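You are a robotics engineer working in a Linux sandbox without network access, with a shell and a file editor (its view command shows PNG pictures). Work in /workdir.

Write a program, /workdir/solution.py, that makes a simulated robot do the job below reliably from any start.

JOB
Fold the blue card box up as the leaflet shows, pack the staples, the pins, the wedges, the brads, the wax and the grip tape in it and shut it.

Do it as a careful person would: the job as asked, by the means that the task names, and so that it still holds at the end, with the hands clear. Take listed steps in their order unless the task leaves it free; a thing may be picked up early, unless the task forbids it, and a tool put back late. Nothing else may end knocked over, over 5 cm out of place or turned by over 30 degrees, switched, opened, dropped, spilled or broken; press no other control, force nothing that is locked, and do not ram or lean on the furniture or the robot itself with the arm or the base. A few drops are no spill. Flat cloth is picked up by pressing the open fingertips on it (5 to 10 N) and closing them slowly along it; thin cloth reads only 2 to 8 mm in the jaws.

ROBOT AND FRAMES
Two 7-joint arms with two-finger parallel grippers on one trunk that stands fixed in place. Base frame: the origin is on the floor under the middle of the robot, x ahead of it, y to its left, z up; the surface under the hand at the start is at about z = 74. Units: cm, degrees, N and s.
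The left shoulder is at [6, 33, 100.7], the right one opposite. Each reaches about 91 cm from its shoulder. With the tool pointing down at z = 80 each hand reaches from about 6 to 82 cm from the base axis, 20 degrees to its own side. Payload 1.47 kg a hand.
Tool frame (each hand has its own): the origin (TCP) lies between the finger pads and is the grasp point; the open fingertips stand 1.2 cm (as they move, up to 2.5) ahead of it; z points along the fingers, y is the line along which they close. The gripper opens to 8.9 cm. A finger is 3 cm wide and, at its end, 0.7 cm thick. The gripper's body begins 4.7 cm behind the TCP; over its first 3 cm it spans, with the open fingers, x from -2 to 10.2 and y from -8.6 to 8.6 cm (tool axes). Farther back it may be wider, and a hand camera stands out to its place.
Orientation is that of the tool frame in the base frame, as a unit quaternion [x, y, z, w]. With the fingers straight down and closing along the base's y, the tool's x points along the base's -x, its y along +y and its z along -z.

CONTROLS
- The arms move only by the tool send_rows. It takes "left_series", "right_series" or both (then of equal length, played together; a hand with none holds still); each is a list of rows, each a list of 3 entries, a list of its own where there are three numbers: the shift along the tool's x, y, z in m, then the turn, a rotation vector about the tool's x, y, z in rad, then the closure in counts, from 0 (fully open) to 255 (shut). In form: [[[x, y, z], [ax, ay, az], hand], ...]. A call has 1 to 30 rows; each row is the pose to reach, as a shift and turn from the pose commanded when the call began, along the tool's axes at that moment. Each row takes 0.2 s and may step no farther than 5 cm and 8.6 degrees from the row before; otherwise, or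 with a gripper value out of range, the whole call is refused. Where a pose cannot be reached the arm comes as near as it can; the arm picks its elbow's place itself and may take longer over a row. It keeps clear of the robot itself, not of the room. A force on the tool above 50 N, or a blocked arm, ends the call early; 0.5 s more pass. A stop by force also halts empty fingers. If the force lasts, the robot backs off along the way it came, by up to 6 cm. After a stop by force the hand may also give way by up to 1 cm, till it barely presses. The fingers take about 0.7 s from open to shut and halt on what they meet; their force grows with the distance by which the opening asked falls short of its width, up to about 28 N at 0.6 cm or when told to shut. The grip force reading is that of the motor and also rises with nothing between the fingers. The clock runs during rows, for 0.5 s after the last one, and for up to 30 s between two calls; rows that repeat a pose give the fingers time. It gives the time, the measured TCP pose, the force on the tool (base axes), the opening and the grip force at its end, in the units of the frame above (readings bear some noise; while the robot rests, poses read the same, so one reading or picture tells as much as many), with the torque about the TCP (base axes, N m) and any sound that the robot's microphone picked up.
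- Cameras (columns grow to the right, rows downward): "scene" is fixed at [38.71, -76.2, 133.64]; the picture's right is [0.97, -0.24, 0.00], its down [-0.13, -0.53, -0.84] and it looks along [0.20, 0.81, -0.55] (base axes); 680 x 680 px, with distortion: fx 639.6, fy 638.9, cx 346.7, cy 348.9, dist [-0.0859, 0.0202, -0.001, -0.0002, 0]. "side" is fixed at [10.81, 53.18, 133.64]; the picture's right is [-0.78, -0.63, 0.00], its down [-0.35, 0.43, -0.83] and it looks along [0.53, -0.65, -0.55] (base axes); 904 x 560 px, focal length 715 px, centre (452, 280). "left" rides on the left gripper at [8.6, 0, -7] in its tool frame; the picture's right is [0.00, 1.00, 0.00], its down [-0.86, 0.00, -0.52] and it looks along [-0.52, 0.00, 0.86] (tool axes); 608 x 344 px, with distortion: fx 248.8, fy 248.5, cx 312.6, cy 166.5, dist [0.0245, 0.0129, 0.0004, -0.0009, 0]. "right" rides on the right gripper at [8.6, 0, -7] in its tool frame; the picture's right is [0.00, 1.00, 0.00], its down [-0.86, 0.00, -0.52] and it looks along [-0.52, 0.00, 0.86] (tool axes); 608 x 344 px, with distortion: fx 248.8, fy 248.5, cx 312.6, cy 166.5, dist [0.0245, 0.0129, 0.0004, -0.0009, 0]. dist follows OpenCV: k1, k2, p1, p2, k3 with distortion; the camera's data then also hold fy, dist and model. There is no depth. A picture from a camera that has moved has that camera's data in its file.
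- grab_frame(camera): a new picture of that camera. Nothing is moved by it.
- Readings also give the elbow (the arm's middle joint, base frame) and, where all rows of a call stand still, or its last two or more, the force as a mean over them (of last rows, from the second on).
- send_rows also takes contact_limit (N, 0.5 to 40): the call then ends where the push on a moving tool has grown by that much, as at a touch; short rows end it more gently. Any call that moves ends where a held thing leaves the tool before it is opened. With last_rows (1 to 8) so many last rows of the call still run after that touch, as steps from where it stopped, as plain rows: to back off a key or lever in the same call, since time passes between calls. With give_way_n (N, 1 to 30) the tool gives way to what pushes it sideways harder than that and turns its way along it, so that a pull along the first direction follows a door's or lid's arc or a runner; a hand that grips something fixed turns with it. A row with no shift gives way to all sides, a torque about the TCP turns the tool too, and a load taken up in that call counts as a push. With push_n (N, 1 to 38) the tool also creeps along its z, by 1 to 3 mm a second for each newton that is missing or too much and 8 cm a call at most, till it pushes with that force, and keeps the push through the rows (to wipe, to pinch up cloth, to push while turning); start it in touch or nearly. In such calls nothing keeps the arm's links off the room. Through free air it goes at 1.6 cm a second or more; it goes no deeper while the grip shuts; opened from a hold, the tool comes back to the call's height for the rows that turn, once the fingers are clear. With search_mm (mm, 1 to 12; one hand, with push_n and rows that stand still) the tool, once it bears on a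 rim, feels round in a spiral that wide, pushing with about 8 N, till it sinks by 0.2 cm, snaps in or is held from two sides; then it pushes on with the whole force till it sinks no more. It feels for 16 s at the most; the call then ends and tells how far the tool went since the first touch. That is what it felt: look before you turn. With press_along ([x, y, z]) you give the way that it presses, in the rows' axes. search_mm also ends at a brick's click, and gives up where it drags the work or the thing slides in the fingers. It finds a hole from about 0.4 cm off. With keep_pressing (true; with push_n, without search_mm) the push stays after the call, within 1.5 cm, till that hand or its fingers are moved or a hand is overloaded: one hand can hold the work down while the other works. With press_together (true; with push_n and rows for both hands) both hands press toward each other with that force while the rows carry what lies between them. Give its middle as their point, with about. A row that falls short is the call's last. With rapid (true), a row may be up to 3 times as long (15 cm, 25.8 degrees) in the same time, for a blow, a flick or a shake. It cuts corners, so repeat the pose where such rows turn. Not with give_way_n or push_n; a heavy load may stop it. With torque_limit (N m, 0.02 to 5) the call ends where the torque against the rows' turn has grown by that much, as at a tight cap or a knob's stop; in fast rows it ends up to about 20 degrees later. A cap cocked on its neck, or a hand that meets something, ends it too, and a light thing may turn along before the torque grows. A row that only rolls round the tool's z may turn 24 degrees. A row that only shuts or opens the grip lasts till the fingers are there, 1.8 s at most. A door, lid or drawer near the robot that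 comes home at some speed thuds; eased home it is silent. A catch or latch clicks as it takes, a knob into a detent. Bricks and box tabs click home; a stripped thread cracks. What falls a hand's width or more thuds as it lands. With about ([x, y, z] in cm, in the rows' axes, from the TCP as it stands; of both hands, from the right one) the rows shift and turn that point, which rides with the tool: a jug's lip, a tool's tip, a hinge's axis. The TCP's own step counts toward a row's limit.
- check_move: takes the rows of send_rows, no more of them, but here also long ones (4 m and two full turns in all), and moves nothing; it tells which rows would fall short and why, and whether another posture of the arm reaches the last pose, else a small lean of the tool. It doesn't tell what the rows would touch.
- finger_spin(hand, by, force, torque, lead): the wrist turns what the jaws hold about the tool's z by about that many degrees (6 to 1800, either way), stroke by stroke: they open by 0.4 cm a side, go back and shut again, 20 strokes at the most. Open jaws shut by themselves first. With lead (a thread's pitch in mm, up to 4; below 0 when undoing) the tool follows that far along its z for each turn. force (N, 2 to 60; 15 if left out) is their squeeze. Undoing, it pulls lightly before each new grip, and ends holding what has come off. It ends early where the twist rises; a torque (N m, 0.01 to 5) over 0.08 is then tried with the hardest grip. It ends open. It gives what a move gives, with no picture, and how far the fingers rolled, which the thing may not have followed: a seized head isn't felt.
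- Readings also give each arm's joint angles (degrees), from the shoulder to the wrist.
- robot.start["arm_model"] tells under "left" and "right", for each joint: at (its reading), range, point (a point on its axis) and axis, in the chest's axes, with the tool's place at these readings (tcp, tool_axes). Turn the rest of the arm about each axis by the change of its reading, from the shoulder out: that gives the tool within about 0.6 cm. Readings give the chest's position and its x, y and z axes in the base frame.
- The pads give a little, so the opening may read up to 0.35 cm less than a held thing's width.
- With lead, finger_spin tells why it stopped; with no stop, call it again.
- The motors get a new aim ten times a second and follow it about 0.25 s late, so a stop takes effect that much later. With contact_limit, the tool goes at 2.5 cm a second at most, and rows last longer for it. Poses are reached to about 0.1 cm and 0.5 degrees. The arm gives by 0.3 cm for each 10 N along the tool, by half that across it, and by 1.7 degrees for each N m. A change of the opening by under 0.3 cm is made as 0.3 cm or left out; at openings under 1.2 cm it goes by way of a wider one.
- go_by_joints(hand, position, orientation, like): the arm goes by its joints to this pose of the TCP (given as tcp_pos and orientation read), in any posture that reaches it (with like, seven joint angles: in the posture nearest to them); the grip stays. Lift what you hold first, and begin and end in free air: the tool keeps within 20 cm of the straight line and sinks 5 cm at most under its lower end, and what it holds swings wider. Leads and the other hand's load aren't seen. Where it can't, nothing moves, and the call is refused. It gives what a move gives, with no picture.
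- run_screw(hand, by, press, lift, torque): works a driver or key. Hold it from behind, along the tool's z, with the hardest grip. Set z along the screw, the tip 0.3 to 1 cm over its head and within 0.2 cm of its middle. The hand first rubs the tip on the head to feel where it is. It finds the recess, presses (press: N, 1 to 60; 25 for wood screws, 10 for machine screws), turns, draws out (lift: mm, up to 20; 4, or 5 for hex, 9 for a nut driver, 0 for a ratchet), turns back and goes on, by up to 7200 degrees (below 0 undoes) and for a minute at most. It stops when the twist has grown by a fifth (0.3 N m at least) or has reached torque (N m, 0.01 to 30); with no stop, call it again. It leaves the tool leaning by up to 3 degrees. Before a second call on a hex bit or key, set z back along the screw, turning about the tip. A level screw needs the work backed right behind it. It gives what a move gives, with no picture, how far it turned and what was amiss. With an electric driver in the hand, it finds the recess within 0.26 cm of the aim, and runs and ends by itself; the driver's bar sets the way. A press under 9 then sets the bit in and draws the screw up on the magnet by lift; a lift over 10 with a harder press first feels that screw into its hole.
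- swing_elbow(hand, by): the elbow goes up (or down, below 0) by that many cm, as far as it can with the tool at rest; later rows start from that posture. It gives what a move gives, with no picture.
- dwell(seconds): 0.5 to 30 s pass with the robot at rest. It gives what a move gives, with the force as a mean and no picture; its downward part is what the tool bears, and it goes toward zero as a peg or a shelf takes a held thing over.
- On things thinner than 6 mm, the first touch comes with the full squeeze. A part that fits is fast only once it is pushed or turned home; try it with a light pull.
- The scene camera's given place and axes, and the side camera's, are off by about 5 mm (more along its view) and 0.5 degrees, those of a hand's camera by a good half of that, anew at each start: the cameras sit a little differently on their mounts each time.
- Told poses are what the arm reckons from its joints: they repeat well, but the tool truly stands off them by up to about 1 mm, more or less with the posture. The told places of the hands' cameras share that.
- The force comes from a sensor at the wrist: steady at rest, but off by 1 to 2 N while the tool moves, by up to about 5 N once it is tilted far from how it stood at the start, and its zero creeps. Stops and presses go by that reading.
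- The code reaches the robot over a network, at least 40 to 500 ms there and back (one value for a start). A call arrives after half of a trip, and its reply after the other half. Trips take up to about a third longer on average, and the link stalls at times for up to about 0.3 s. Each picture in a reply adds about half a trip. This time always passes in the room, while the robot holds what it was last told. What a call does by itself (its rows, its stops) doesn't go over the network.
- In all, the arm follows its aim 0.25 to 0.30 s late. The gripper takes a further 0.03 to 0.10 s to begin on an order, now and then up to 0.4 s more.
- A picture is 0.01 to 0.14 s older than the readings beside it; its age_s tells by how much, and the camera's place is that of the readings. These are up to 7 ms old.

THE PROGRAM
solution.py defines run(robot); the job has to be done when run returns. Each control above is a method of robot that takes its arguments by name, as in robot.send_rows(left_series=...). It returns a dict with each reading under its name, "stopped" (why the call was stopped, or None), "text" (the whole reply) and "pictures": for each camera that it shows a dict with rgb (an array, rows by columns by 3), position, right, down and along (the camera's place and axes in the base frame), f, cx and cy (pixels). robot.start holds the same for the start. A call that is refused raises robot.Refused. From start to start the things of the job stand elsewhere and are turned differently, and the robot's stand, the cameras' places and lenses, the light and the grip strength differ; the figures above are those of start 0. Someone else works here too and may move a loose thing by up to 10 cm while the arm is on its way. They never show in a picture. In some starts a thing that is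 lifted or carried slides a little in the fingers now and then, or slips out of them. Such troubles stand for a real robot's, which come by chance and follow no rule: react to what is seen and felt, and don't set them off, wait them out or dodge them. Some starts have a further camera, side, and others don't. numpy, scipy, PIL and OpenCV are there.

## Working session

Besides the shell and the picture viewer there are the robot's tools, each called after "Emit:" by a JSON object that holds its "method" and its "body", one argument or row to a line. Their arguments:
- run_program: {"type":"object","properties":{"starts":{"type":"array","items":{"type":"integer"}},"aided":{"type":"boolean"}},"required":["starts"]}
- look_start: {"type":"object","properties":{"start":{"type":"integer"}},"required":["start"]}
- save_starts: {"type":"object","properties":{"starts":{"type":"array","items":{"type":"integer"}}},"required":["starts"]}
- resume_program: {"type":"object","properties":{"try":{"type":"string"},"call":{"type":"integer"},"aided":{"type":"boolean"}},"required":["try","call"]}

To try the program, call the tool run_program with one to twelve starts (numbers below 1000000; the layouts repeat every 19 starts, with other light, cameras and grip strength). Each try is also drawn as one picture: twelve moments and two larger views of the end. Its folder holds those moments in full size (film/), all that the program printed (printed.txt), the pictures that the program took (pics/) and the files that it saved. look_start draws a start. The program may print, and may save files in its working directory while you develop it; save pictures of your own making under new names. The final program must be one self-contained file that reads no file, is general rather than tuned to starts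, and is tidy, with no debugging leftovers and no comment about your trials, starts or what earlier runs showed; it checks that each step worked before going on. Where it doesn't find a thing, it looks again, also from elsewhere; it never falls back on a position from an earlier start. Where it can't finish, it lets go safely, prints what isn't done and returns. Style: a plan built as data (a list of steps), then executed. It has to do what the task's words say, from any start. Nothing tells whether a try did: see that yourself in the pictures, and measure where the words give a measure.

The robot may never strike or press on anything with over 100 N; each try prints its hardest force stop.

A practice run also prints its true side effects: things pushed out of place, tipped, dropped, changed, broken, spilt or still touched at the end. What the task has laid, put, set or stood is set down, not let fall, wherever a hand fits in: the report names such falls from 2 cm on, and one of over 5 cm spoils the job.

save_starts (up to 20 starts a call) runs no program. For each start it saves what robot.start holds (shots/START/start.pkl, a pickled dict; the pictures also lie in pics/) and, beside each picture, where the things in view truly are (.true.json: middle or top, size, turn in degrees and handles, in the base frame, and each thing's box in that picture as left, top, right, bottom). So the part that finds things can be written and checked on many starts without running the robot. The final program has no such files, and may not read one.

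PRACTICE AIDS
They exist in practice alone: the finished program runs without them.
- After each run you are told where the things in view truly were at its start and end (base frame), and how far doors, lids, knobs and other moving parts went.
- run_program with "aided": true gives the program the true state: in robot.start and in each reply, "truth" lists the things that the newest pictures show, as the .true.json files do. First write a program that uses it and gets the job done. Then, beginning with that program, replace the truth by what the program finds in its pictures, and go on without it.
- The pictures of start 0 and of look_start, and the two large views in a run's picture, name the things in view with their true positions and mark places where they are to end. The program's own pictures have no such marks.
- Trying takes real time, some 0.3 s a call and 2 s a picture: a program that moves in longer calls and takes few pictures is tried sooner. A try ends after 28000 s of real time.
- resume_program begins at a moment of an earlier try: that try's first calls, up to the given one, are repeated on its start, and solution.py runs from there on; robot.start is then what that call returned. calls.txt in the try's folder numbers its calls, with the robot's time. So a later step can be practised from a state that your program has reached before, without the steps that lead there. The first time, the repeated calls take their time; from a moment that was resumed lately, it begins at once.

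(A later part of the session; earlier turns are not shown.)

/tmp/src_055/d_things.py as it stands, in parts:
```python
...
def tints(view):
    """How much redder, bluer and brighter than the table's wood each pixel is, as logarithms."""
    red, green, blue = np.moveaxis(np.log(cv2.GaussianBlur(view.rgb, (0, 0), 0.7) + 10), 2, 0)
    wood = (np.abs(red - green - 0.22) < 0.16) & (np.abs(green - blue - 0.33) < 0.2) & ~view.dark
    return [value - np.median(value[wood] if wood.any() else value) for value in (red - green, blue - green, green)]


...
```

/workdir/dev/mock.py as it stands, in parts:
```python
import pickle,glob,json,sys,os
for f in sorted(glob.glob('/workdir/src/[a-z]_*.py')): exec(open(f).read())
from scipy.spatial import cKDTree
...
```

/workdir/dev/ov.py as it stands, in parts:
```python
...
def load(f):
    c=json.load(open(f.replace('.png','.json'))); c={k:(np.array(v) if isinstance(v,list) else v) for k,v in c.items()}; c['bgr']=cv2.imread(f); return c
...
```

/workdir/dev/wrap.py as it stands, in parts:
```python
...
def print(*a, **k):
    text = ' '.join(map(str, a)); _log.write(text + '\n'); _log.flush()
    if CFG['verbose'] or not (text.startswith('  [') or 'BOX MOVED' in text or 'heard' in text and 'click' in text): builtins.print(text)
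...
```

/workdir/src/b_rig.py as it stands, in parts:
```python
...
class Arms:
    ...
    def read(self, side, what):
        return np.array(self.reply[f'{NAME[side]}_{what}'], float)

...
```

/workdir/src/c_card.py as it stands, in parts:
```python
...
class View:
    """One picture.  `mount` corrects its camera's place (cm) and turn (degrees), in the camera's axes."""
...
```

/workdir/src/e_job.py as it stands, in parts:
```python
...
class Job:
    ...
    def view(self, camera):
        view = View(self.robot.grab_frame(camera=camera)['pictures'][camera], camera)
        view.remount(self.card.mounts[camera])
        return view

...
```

```bash
cd /workdir && cat runs/061_start6/printed.txt | cut -c1-220 | head -70
```

```text
    unwind left [ 44. -21. -29. 152.  37.  22.   0.]
    unwind right [  41.  -24.    8.  163.  -36.   17. -120.]
    #539 shut_lid:1217 l [24.35 14.99 10.4 ] d[-0.01 -0.01  0.02] F[ 0. -0.  1.] w0.00 g23 r [-10.75   0.03   3.29] d[0.05 0.03 0.04] F[ 1. -0. -0.] w5.02 g0
      t1 fw=90 wt=72 iw=106 box [-0.2  0.1  0.1] 0
   glance v1 q=0.93 d= [ 0.01 -0.13  0.12]
    #546 shut_lid:1219 l [24.34  3.96 10.35] d[-0.02 -0.04 -0.04] F[0. 0. 1.] w0.00 g23 r [-10.76   0.04   3.3 ] d[0.04 0.04 0.05] F[ 1. -0. -0.] w5.02 g0
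      t2 fw=90 wt=72 iw=106 lid=0 tuck=55 box [-0.2  0.1  0.1] 0
    #550 shut_lid:1220 l [24.35  4.   10.36] d[-0.01 -0.   -0.02] F[-0.  0.  1.] w0.00 g23 r [-8.41 -0.06  3.24] d[-0.01 -0.06 -0.01] F[-0. -0. -0.] w5.02 g0
      t3 fw=90 wt=72 iw=106 lid=0 tuck=55 box [0.  0.1 0.1] 0
    #554 shut_lid:1221 l [ 8.51  4.   16.55] d[-0.04 -0.    0.05] F[1. 0. 0.] w0.00 g22 r [-8.41 -0.05  3.23] d[-0.01 -0.05 -0.02] F[ 0. -0. -0.] w5.02 g0
      t4 fw=90 wt=72 iw=106 lid=6 tuck=55 box [0.  0.1 0.1] 0
    #558 shut_lid:1222 l [ 2.45 -0.02 13.54] d[-0.03 -0.02  0.05] F[1. 1. 2.] w0.00 g22 r [-8.41 -0.05  3.23] d[-0.01 -0.05 -0.02] F[ 0. -0. -0.] w5.02 g0
      t5 fw=90 wt=72 iw=107 lid=35 tuck=54 box [-0.  -0.   0.1] 0
    #562 shut_lid:1223 l [ 4.06 -0.03  7.23] d[ 0.03 -0.03  0.09] F[ 1. -1.  3.] w0.00 g22 r [-8.48 -0.01  3.22] d[-0.08 -0.01 -0.03] F[-2. -0. -0.] w5.02 g0
      t6 fw=88 wt=56 iw=91 lid=61 tuck=54 box [ 0.1 -0.   0.1] 0
    #566 shut_lid:1224 l [4.04 0.02 7.21] d[0.02 0.02 0.07] F[0. 0. 2.] w0.00 g22 r [-11.53   0.04   7.26] d[-0.04  0.04 -0.03] F[ 0.  0. -0.] w5.02 g0
      t7 fw=86 wt=56 iw=87 lid=61 tuck=54 box [ 0.1 -0.   0.1] 0
    #570 shut_lid:1225 l [4.25 0.04 7.43] d[0.23 0.04 0.28] F[3. 1. 6.] w0.00 g22 r [-7.13  0.01  5.84] d[-0.05  0.01 -0.05] F[-2.  0. -1.] w5.02 g0
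      t8 fw=85 wt=56 iw=87 lid=59 tuck=94 box [ 0.1 -0.   0.1] 0
    #574 shut_lid:1226 l [4.17 0.   7.29] d[0.5  0.   0.91] F[ 3.  5. 15.] w0.00 g22 r [-7.13 -0.03  5.44] d[-0.05 -0.03  0.15] F[-4. -1.  2.] w5.02 g0
      t9 fw=85 wt=56 iw=86 lid=61 tuck=95 box [ 0.1 -0.   0.1] 0
    #578 shut_lid:1228 l [ 3.71 -0.04  6.09] d[ 0.26 -0.04  0.52] F[ 2.  2. 10.] w0.00 g22 r [-7.07 -0.03  5.44] d[ 0.01 -0.03  0.15] F[-0. -1.  2.] w5.02 g0
      t10 fw=86 wt=58 iw=86 lid=75 tuck=106 box [ 0.1 -0.   0.1] 0
    #582 shut_lid:1229 l [ 3.7  -0.06  6.08] d[ 0.25 -0.06  0.51] F[ 2.  2. 10.] w0.00 g22 r [-12.53  -0.04   6.31] d[-0.04 -0.04  0.02] F[ 0. -0. -0.] w5.02 g0
      t11 fw=86 wt=58 iw=86 lid=75 tuck=106 box [ 0.1 -0.   0.1] 0
    #586 shut_lid:1230 l [ 3.53 -0.09  5.1 ] d[ 0.13 -0.09  0.3 ] F[1. 1. 6.] w0.00 g22 r [-12.52  -0.05   6.31] d[-0.03 -0.05  0.02] F[ 0. -0. -0.] w5.02 g0
      t12 fw=89 wt=64 iw=101 lid=90 tuck=106 box [ 0.1 -0.   0.1] 0
    #591 shut_lid:1231 l [ 3.53 -0.12  5.08] d[ 0.13 -0.12  0.28] F[0. 1. 6.] w0.00 g22 r [ -6.05 -18.98  17.  ] d[-0.05  0.02 -0.  ] F[ 0. -0. -1.] w0.00 g23
      t13 iw=101 lid=90 tuck=104 box [ 0.  -0.1  0.1] 0
    #595 shut_lid:1232 l [-4.02  0.01  5.9 ] d[-0.02  0.01  0.  ] F[-0.  1.  1.] w0.00 g23 r [ -6.05 -18.96  16.99] d[-0.05  0.04 -0.01] F[ 0. -0. -1.] w0.00 g23
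      t14 fw=89 wt=64 iw=101 lid=92 tuck=102 box [ 0.  -0.1  0.1] 0
    #599 shut_lid:1233 l [-4.01 -0.04  5.08] d[-0.01 -0.04  0.08] F[-0.  1.  3.] w0.00 g22 r [ -6.05 -18.96  16.99] d[-0.05  0.04 -0.01] F[ 0. -0. -1.] w0.00 g22
      t15 fw=89 wt=64 iw=101 lid=93 tuck=101 box [ 0.  -0.1  0.1] 0
    #604 shut_lid:1236 l [-7.46  4.56  5.63] d[ 0.04 -0.04  0.03] F[-0.  0.  1.] w0.00 g22 r [ -6.05 -18.96  16.99] d[-0.05  0.04 -0.01] F[ 0. -0. -1.] w0.00 g23
      t16 fw=89 wt=64 iw=101 lid=93 tuck=101 box [ 0.  -0.1  0.1] 0
    #608 shut_lid:1237 l [-7.36  4.51  5.26] d[ 0.14 -0.09  0.63] F[-1.  5. 14.] w0.00 g22 r [ -6.07 -18.96  17.  ] d[-0.07  0.04 -0.  ] F[ 0. -0. -1.] w0.00 g22
      t17 fw=89 wt=73 iw=99 lid=93 tuck=94 box [ 0.  -0.1  0.1] 0
    #612 shut_lid:1237 l [-7.35  4.5   5.24] d[ 0.15 -0.1   1.05] F[-3.  9. 24.] w0.00 g22 r [ -6.07 -18.94  17.01] d[-0.07  0.06  0.01] F[ 0. -0. -1.] w0.00 g22
      t18 fw=89 wt=74 iw=98 lid=93 tuck=94 box [ 0.  -0.1  0.1] 0
    #616 shut_lid:1236 l [-7.46 -4.6   5.59] d[ 0.04 -0.   -0.01] F[-0.  0.  1.] w0.00 g23 r [ -6.05 -18.97  16.99] d[-0.05  0.03 -0.01] F[ 0. -0. -0.] w0.00 g22
      t19 fw=89 wt=73 iw=99 lid=93 tuck=94 box [ 0.  -0.1  0.1] 0
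    #620 shut_lid:1237 l [-7.45 -4.66  5.28] d[ 0.05 -0.06  0.65] F[-2.  6. 12.] w0.00 g22 r [ -6.07 -18.96  17.  ] d[-0.07  0.04 -0.  ] F[ 0. -0. -0.] w0.00 g22
      t20 fw=89 wt=73 iw=99 lid=93 tuck=94 box [ 0.  -0.1  0.1] 0
    #624 shut_lid:1237 l [-7.42 -4.68  5.26] d[ 0.08 -0.08  1.14] F[-4.  9. 22.] w0.00 g22 r [ -6.08 -18.94  17.02] d[-0.08  0.06  0.02] F[ 0. -0. -0.] w0.00 g23
      t21 fw=89 wt=73 iw=99 lid=93 tuck=94 box [ 0.  -0.1  0.1] 0
    #628 shut_lid:1237 l [-7.41 -4.72  5.25] d[ 0.09 -0.12  1.28] F[-3. 10. 24.] w0.00 g22 r [ -6.08 -18.94  17.02] d[-0.08  0.06  0.02] F[ 0. -0. -0.] w0.00 g23
      t22 fw=89 wt=73 iw=98 lid=93 tuck=94 box [-0.  -0.2  0.1] 0
    #632 lift_off:713 l [-7.5  -4.63 12.04] d[-0.   -0.03  0.04] F[-0.  1.  1.] w0.00 g22 r [ -6.05 -18.97  16.99] d[-0.05  0.03 -0.01] F[ 0. -0. -1.] w0.00 g23
    #633 look:617 l [ 3.01 13.99 16.99] d[ 0.01 -0.01 -0.01] F[-0.  0.  1.] w0.00 g22 r [  2.96 -13.98  16.97] d[-0.04  0.02 -0.03] F[ 0. -0. -0.] w0.00 g23
  [636 t=1122 v2] shut the lid: q=0.89 err(0.2,-0.1,0) at(45,-0,21) bw=86 lid=95/93 lbe=87/89 lw=94/91 rbe=92/89 rw=91/89
The box is folded, packed and shut.
end: bw=90 lid=93 tuck=94 wt=73
calls 636 sim 1122 real 165
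```

```bash
cd /workdir && cat runs/059_start6/log.txt | cut -c1-200 | head -80; ls runs | tail -20
```

```text
  [18 t=23 v1] find the blank: q=0.99 err(0.2,-0.0,1) at(43,-1,21)
  [52 t=102 v2] left side up: q=0.99 err(0.2,-0.0,-0) at(43,-1,21) ls=83/84
  [88 t=185 v3] right side up: q=0.97 err(0.2,-0.1,1) at(43,-1,21) ls=81/84 rs=83/84
  [112 t=231 v4] left front ear in: q=0.98 err(0.2,0.1,-0) at(43,-1,21) ls=84/85 lfe=90/89 rs=82/84
  [134 t=275 v5] right front ear in: q=0.99 err(0.2,-0.0,0) at(43,-1,21) ls=83/85 lfe=91/89 rs=84/84 rfe=86/84
  [167 t=345 v6] front wall up: q=0.98 err(0.2,-0.0,-0) at(44,-1,21) fw=42 wt=11 iw=18/27 ls=83/84 lfe=90/89 rs=83/82 rfe=85/84
   heard[188] click, click
  [199 t=415 v7] inner wall in: q=0.98 err(0.3,0.0,0) at(44,-0,21) fw=89 wt=95/80 iw=90/99 ls=87/89 lfe=90/90 rs=89/89 rfe=82/90
  [218 t=454 v8] left back ear in: q=0.98 err(0.2,0.0,0) at(44,-0,21) wt=90/78 iw=90/101 lbe=88/87
  [237 t=493 v9] right back ear in: q=0.99 err(0.2,-0.0,0) at(44,-0,21) wt=90/77 iw=90/102 lbe=87/87 rbe=88/88
   BOX MOVED [245] t=507.3 [-0.4  0.   2.   0. ]
   BOX MOVED [247] t=514.5 [ 0.5  0.1 -1.8  1. ]
   BOX MOVED [253] t=532.9 [  0.    0.1   0.  -16. ]
  [258 t=539 v10] back wall up: q=0.98 err(0.2,-0.2,-0) at(43,-0,5) wt=90/75 iw=90/104 bw=83/84 lid=7/6 lbe=87 rbe=88/89
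  [270 t=570 v11] left wing in: q=0.96 err(0.2,-0.2,-0) at(43,-0,5) bw=79/81 lid=10/8 lbe=87/89 lw=115/91 rbe=88/89
  [292 t=618 v12] right wing in: q=0.84 err(0.0,0.2,1) at(43,0,6) bw=79/81 lid=10/8 lbe=87/89 lw=118/91 rbe=88/89 rw=117/89
  [310 t=653 v13] tuck in: q=0.93 err(0.2,-0.1,0) at(44,0,5) bw=42 tuck=55 lbe=87/87 lw=95/91 rbe=89/88 rw=95/89
   BOX MOVED [318] t=668.8 [ 0.  0.  0. 16.]
  [324 t=675 v14] turn the box back: q=0.94 err(0.2,0.1,1) at(44,0,22) bw=40 tuck=55 lbe=87/87 lw=93/91 rbe=88/88 rw=91/89
  [350 t=713 v15] pack the staples: q=0.94 err(0.2,0.0,1) at(44,0,22) bw=40 tuck=55 lbe=87/87 lw=94/91 rbe=88/88 rw=91/89
  [376 t=753 v16] pack the pins: q=0.93 err(0.2,-0.0,1) at(44,-0,22) bw=39 tuck=55 lbe=87/87 lw=94/91 rbe=88/88 rw=90/89
  [402 t=797 v17] pack the wedges: q=0.93 err(0.3,-0.0,1) at(44,-0,22) bw=40 tuck=55 lbe=87/87 lw=93/91 rbe=88/88 rw=91/89
  [428 t=843 v18] pack the brads: q=0.94 err(0.3,-0.0,1) at(44,-0,22) bw=39 tuck=55 lbe=87/87 lw=94/91 rbe=88/88 rw=91/89
   at call 437, step from 428, v18: pack:1156
Trouble in "pack the wax": the fingers do not get round the wax
  [442 t=866 v19] pack the wax: q=0.92 err(0.2,-0.0,1) at(44,-0,22) bw=39 tuck=55 lbe=87/87 lw=94/91 rbe=89/88 rw=90/89
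   at call 451, step from 428, v19: pack:1156
Trouble in "pack the wax": the fingers do not get round the wax
  [456 t=888 v20] pack the wax: q=0.93 err(0.2,-0.0,1) at(44,-0,22) bw=40 tuck=55 lbe=87/87 lw=93/91 rbe=88/88 rw=91/89
   at call 465, step from 428, v20: pack:1156
Trouble in "pack the wax": the fingers do not get round the wax
  [470 t=910 v21] pack the wax: q=0.91 err(0.3,-0.1,1) at(44,-0,22) bw=40 tuck=55 lbe=87/87 lw=93/91 rbe=88/88 rw=90/89
   at call 479, step from 428, v21: pack:1156
Trouble in "pack the wax": the fingers do not get round the wax
  [484 t=932 v22] pack the wax: q=0.94 err(0.2,0.0,0) at(44,0,21) bw=39 tuck=55 lbe=87/87 lw=93/91 rbe=88/88 rw=91/89
  [510 t=972 v23] pack the wax: q=0.94 err(0.2,0.0,1) at(44,0,22) bw=40 tuck=55 lbe=87/87 lw=94/91 rbe=89/88 rw=91/89
  [536 t=1013 v24] pack the grip tape: q=0.93 err(0.2,0.0,1) at(44,0,22) bw=40 tuck=55 lbe=87/87 lw=94/91 rbe=92/88 rw=91/89
  [570 t=1107 v25] shut the lid: q=0.89 err(0.2,-0.1,-0) at(44,-0,22) bw=86 lid=97/93 lbe=83/89 lw=94/91 rbe=92/89 rw=91/89
The box is folded, packed and shut.
end: bw=90 lid=93 tuck=94 wt=73
calls 570 sim 1107 real 1380
055_start0
055_start11
055_start13
055_start3
056_start13
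057_start0
058_start11
058_start18
058_start3
058_start9
059_start1
059_start2
059_start22
059_start4
059_start5
059_start6
059_start7
059_start8
060_start7
061_start6
```

```bash
cd /workdir && for d in runs/055* runs/058* runs/059*; do echo -n "$d: "; grep -o "wt=[0-9]*/[0-9]*\|^end.*" $d/log.txt | sed 's/wt=[0-9]*\///' | tr '\n' ' '; grep -c click $d/log.txt; done; cat runs/059_start6/report.txt 2>/dev/null | head -50; ls runs/059_start6 | grep -v "^[vp][0-9]\|^st"
```

```text
runs/055_start0: runs/055_start11: runs/055_start13: runs/055_start3: runs/058_start11: runs/058_start18: runs/058_start3: runs/058_start9: runs/059_start1: 83 82 80 78 end: bw=90 lid=93 tuck=86 wt=85 1
runs/059_start2: 82 81 79 77 end: bw=90 lid=94 tuck=85 wt=84 1
runs/059_start22: 85 84 82 80 end: bw=90 lid=94 tuck=85 wt=85 1
runs/059_start4: 81 79 78 end: bw=88 lid=93 tuck=86 wt=85 1
runs/059_start5: 81 79 77 74 end: bw=90 lid=92 tuck=86 wt=84 1
runs/059_start6: 80 78 77 75 end: bw=90 lid=93 tuck=94 wt=73 1
runs/059_start7: 83 81 80 78 end: bw=90 lid=93 tuck=86 wt=86 1
runs/059_start8: 82 80 78 76 end: bw=90 lid=93 tuck=85 wt=85 1
calls.txt
film
film.png
log.txt
pics
printed.txt
solution.pygrep: runs/055_start0/log.txt: No such file or directory
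grep: runs/055_start0/log.txt: No such file or directory
grep: runs/055_start11/log.txt: No such file or directory
grep: runs/055_start11/log.txt: No such file or directory
grep: runs/055_start13/log.txt: No such file or directory
grep: runs/055_start13/log.txt: No such file or directory
grep: runs/055_start3/log.txt: No such file or directory
grep: runs/055_start3/log.txt: No such file or directory
grep: runs/058_start11/log.txt: No such file or directory
grep: runs/058_start11/log.txt: No such file or directory
grep: runs/058_start18/log.txt: No such file or directory
grep: runs/058_start18/log.txt: No such file or directory
grep: runs/058_start3/log.txt: No such file or directory
grep: runs/058_start3/log.txt: No such file or directory
grep: runs/058_start9/log.txt: No such file or directory
grep: runs/058_start9/log.txt: No such file or directory
```

```bash
cd /workdir && ls runs/059_start6/pics | awk -F_ '{print $1}' | sort -n | uniq | tr '\n' ' ' | fold -w 200; cat dev/pic.py; sed -n 428,445p runs/059_start6/calls.txt | cut -c1-150
```

```text
000 005 006 007 009 010 011 013 014 015 017 018 019 025 026 027 061 062 063 069 070 071 106 107 108 113 114 115 133 134 135 139 140 141 157 158 159 163 164 165 193 194 195 199 200 201 227 228 229 233 
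234 235 247 248 249 253 254 255 267 268 269 272 273 274 290 291 303 304 326 327 344 345 346 349 350 351 358 359 360 365 367 373 374 375 381 384 385 386 391 393 399 400 401 407 410 411 412 417 419 425 
426 427 433 436 437 438 443 445 451 452 453 459 462 463 464 469 471 476 477 478 483 485 490 491 492 497 499 504 505 506 511 513 518 519 520 525 527 533 534 535 541 544 545 546 551 553 559 560 561 567 
570 571 572 576 577 578 605 606 607 import sys,glob,cv2,numpy as np
d=glob.glob(f'/workdir/runs/{sys.argv[1]}')[0]
ims=[]
for a in sys.argv[2:]:
    f=glob.glob(f'{d}/pics/{a}*.png')[0]; im=cv2.imread(f)
    if im.shape[0]!=344: im=cv2.resize(im[200:585],(608,344),interpolation=cv2.INTER_AREA)
    cv2.putText(im,f.split('/')[-1],(5,20),0,.6,(0,0,255),2); ims.append(im)
if len(ims)%2: ims.append(0*ims[0])
cv2.imwrite('/tmp/m.png',np.vstack([np.hstack(ims[i:i+2]) for i in range(0,len(ims),2)]))
428 843.8 s grab_frame
429 845.6 s send_rows
430 847.8 s go_by_joints
431 849.2 s send_rows
432 850.9 s send_rows
433 851.0 s grab_frame
434 854.4 s send_rows
435 854.5 s grab_frame
436 856.0 s send_rows
437 857.9 s send_rows
438 861.2 s send_rows
439 865.7 s send_rows
440 865.8 s grab_frame
441 866.0 s grab_frame
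442 866.2 s grab_frame
443 867.8 s send_rows
444 869.9 s go_by_joints
445 871.4 s send_rows
```

```bash
cd /workdir && python3 dev/pic.py 059_start6 469 471 497 499 525 527
```

```text
(no output)
```

View /tmp/m.png

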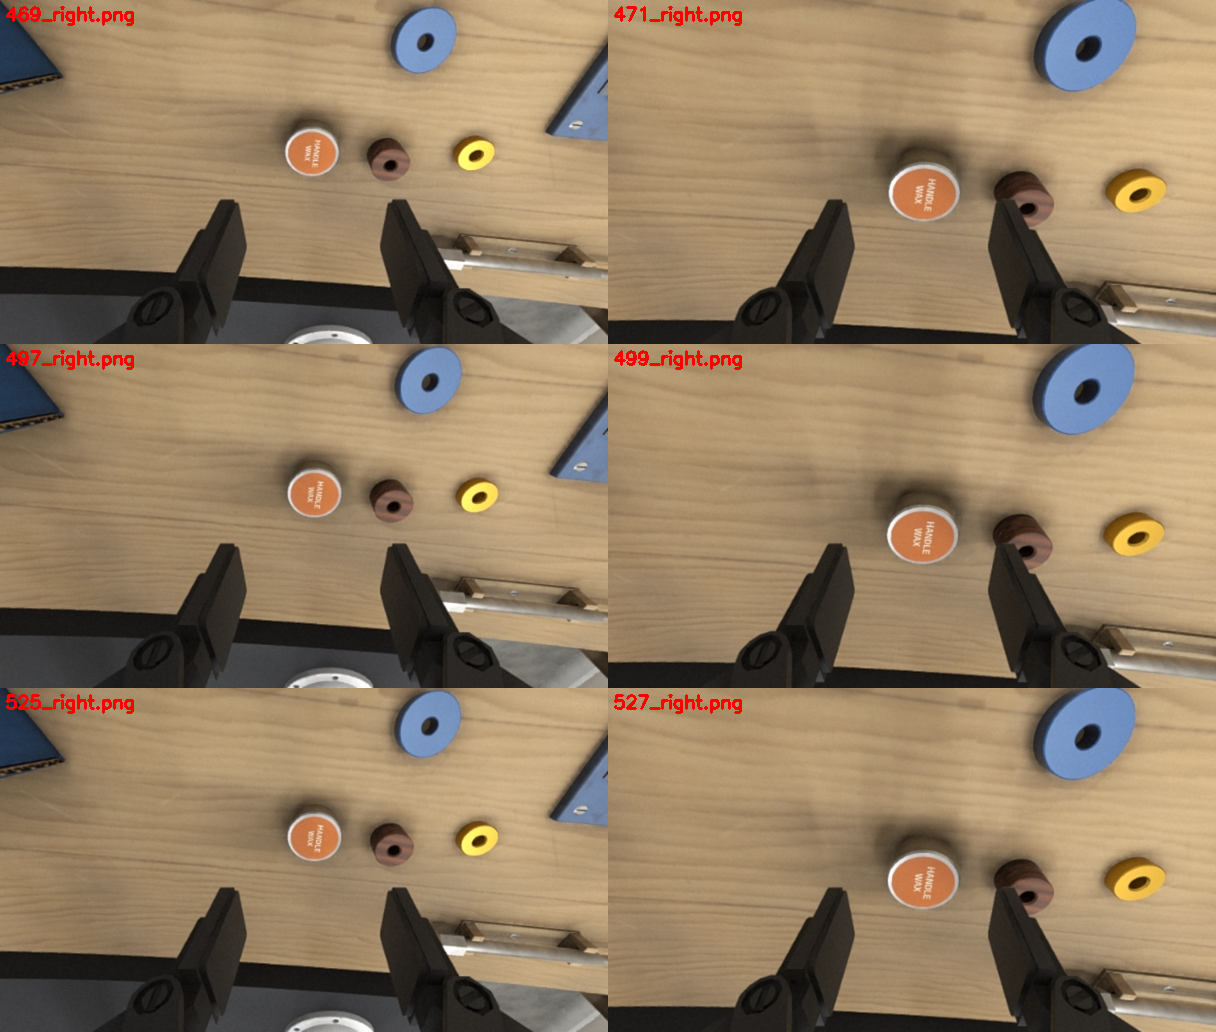

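```bash
cd /workdir && python3 - <<'E'
import json,glob,collections
S=collections.defaultdict(list)
for f in glob.glob('shots/*/pics/*.true.json')+glob.glob('shots/*/*.true.json'):
    d=json.load(open(f))
    d=d if isinstance(d,list) else d.get('things',d)
    for t in d:
        if 'card box' in t['name']: continue
        S[t['name']].append((f.split('/')[1],t))
for k,v in S.items():
    print(k,len({a for a,_ in v}),{kk:vv for kk,vv in v[0][1].items() if kk not in('name','box','handles')})
E
ls runs/059_start6/pics | head -5; cat runs/059_start6/pics/469_right.json | head -c 600
```

```text
staples 19 {'centre': [31.6, 6.2, 74.9], 'size': [4.6, 3.2, 1.8], 'yaw': -73.0, 'tilt': 0, 'foot_top_z': [74.0, 75.8]}
pins 19 {'centre': [35.4, -32.6, 74.9], 'size': [4.6, 3.2, 1.8], 'yaw': 94.0, 'tilt': 0, 'foot_top_z': [74.0, 75.8]}
wedges 19 {'centre': [54.2, 9.2, 74.9], 'size': [4.6, 3.2, 1.8], 'yaw': 93.0, 'tilt': 0, 'foot_top_z': [74.0, 75.8]}
brads 19 {'centre': [62.6, -38.6, 74.9], 'size': [4.6, 3.2, 1.8], 'yaw': -114.0, 'tilt': 0, 'foot_top_z': [74.0, 75.8]}
wax 19 {'centre': [32.0, -40.6, 74.9], 'size': [4.0, 4.0, 1.8], 'yaw': -112.0, 'tilt': 0, 'foot_top_z': [74.0, 75.8]}
grip tape 19 {'centre': [47.3, 12.3, 74.9], 'size': [4.0, 4.0, 1.8], 'yaw': -91.0, 'tilt': 0, 'foot_top_z': [74.0, 75.8]}
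stop collar 6 {'centre': [50.5, -48.0, 74.6], 'size': [3.4, 3.4, 1.2], 'yaw': -90.0, 'tilt': 0, 'foot_top_z': [74.0, 75.2]}
leather grip 8 {'centre': [42.5, -48.0, 74.9], 'size': [2.8, 2.8, 1.9], 'yaw': -90.0, 'tilt': 0, 'foot_top_z': [74.0, 75.9]}
cap nut 3 {'centre': [59.0, -47.5, 75.0], 'size': [2.8, 2.8, 2.0], 'yaw': -90.0, 'tilt': 0, 'foot_top_z': [74.0, 76.0]}
brass ferrule 2 {'centre': [43.5, -49.5, 74.4], 'size': [2.6, 2.6, 0.9], 'yaw': -90.0, 'tilt': 0, 'foot_top_z': [74.0, 74.9]}
000_left.json
000_left.png
000_right.json
000_right.png
000_scene.json
{"position": [46.69, -26.23, 91.96], "right": [0.1136, -0.9935, 0.001], "down": [-0.8513, -0.0968, 0.5157], "along": [-0.5122, -0.0594, -0.8568], "f": 248.8, "cx": 312.6, "cy": 166.5, "fy": 248.5, "dist": [0.0245, 0.0129, 0.0004, -0.0009, 0], "model": "radial", "age_s": 0.025}
```

```bash
cd /workdir && cat > /tmp/cl.py <<'E'
import glob,json,cv2,numpy as np,random
exec(''.join(open(f).read() for f in sorted(glob.glob('/workdir/src/[a-z]_*.py'))))
def clutter(view):
    red, blue, bright = tints(view)
    fingers = view.dark & (np.arange(len(red)) > 185)[:, None]
    fingers = cv2.dilate(fingers.astype(np.uint8), np.ones((9,9),np.uint8))>0
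    return ((np.hypot(red, blue) > 0.17) | (bright < -0.7)) & ~fingers
ims=[]
fs=[f for f in sorted(glob.glob('/workdir/runs/059*/pics/*_*.json')) if 'scene' not in f and 'side' not in f]
fs=[f for f in fs if abs(json.load(open(f))['position'][2]-92.2)<.5 and json.load(open(f))['along'][2]<-.84 and abs(json.load(open(f))['position'][1])>20]
print(len(fs)); random.seed(1); random.shuffle(fs)
for f in ['/workdir/runs/059_start6/pics/469_right.json']+fs[:11]:
    p={k:np.array(v) if isinstance(v,list) else v for k,v in json.load(open(f)).items()}; im=cv2.imread(f[:-4]+'png'); p['rgb']=im[:,:,::-1]
    v=View(p,'right'); m=clutter(v); o=im.copy(); o[m]=(0.5*o[m]+[0,127,0]).astype(np.uint8)
    cv2.putText(o,f[14:],(5,20),0,.5,(0,0,255),1); ims.append(o[20:290,110:510])
cv2.imwrite('/tmp/m.png',np.vstack([np.hstack(ims[i:i+4]) for i in range(0,12,4)]))
E
python3 /tmp/cl.py
```

```text
33
```

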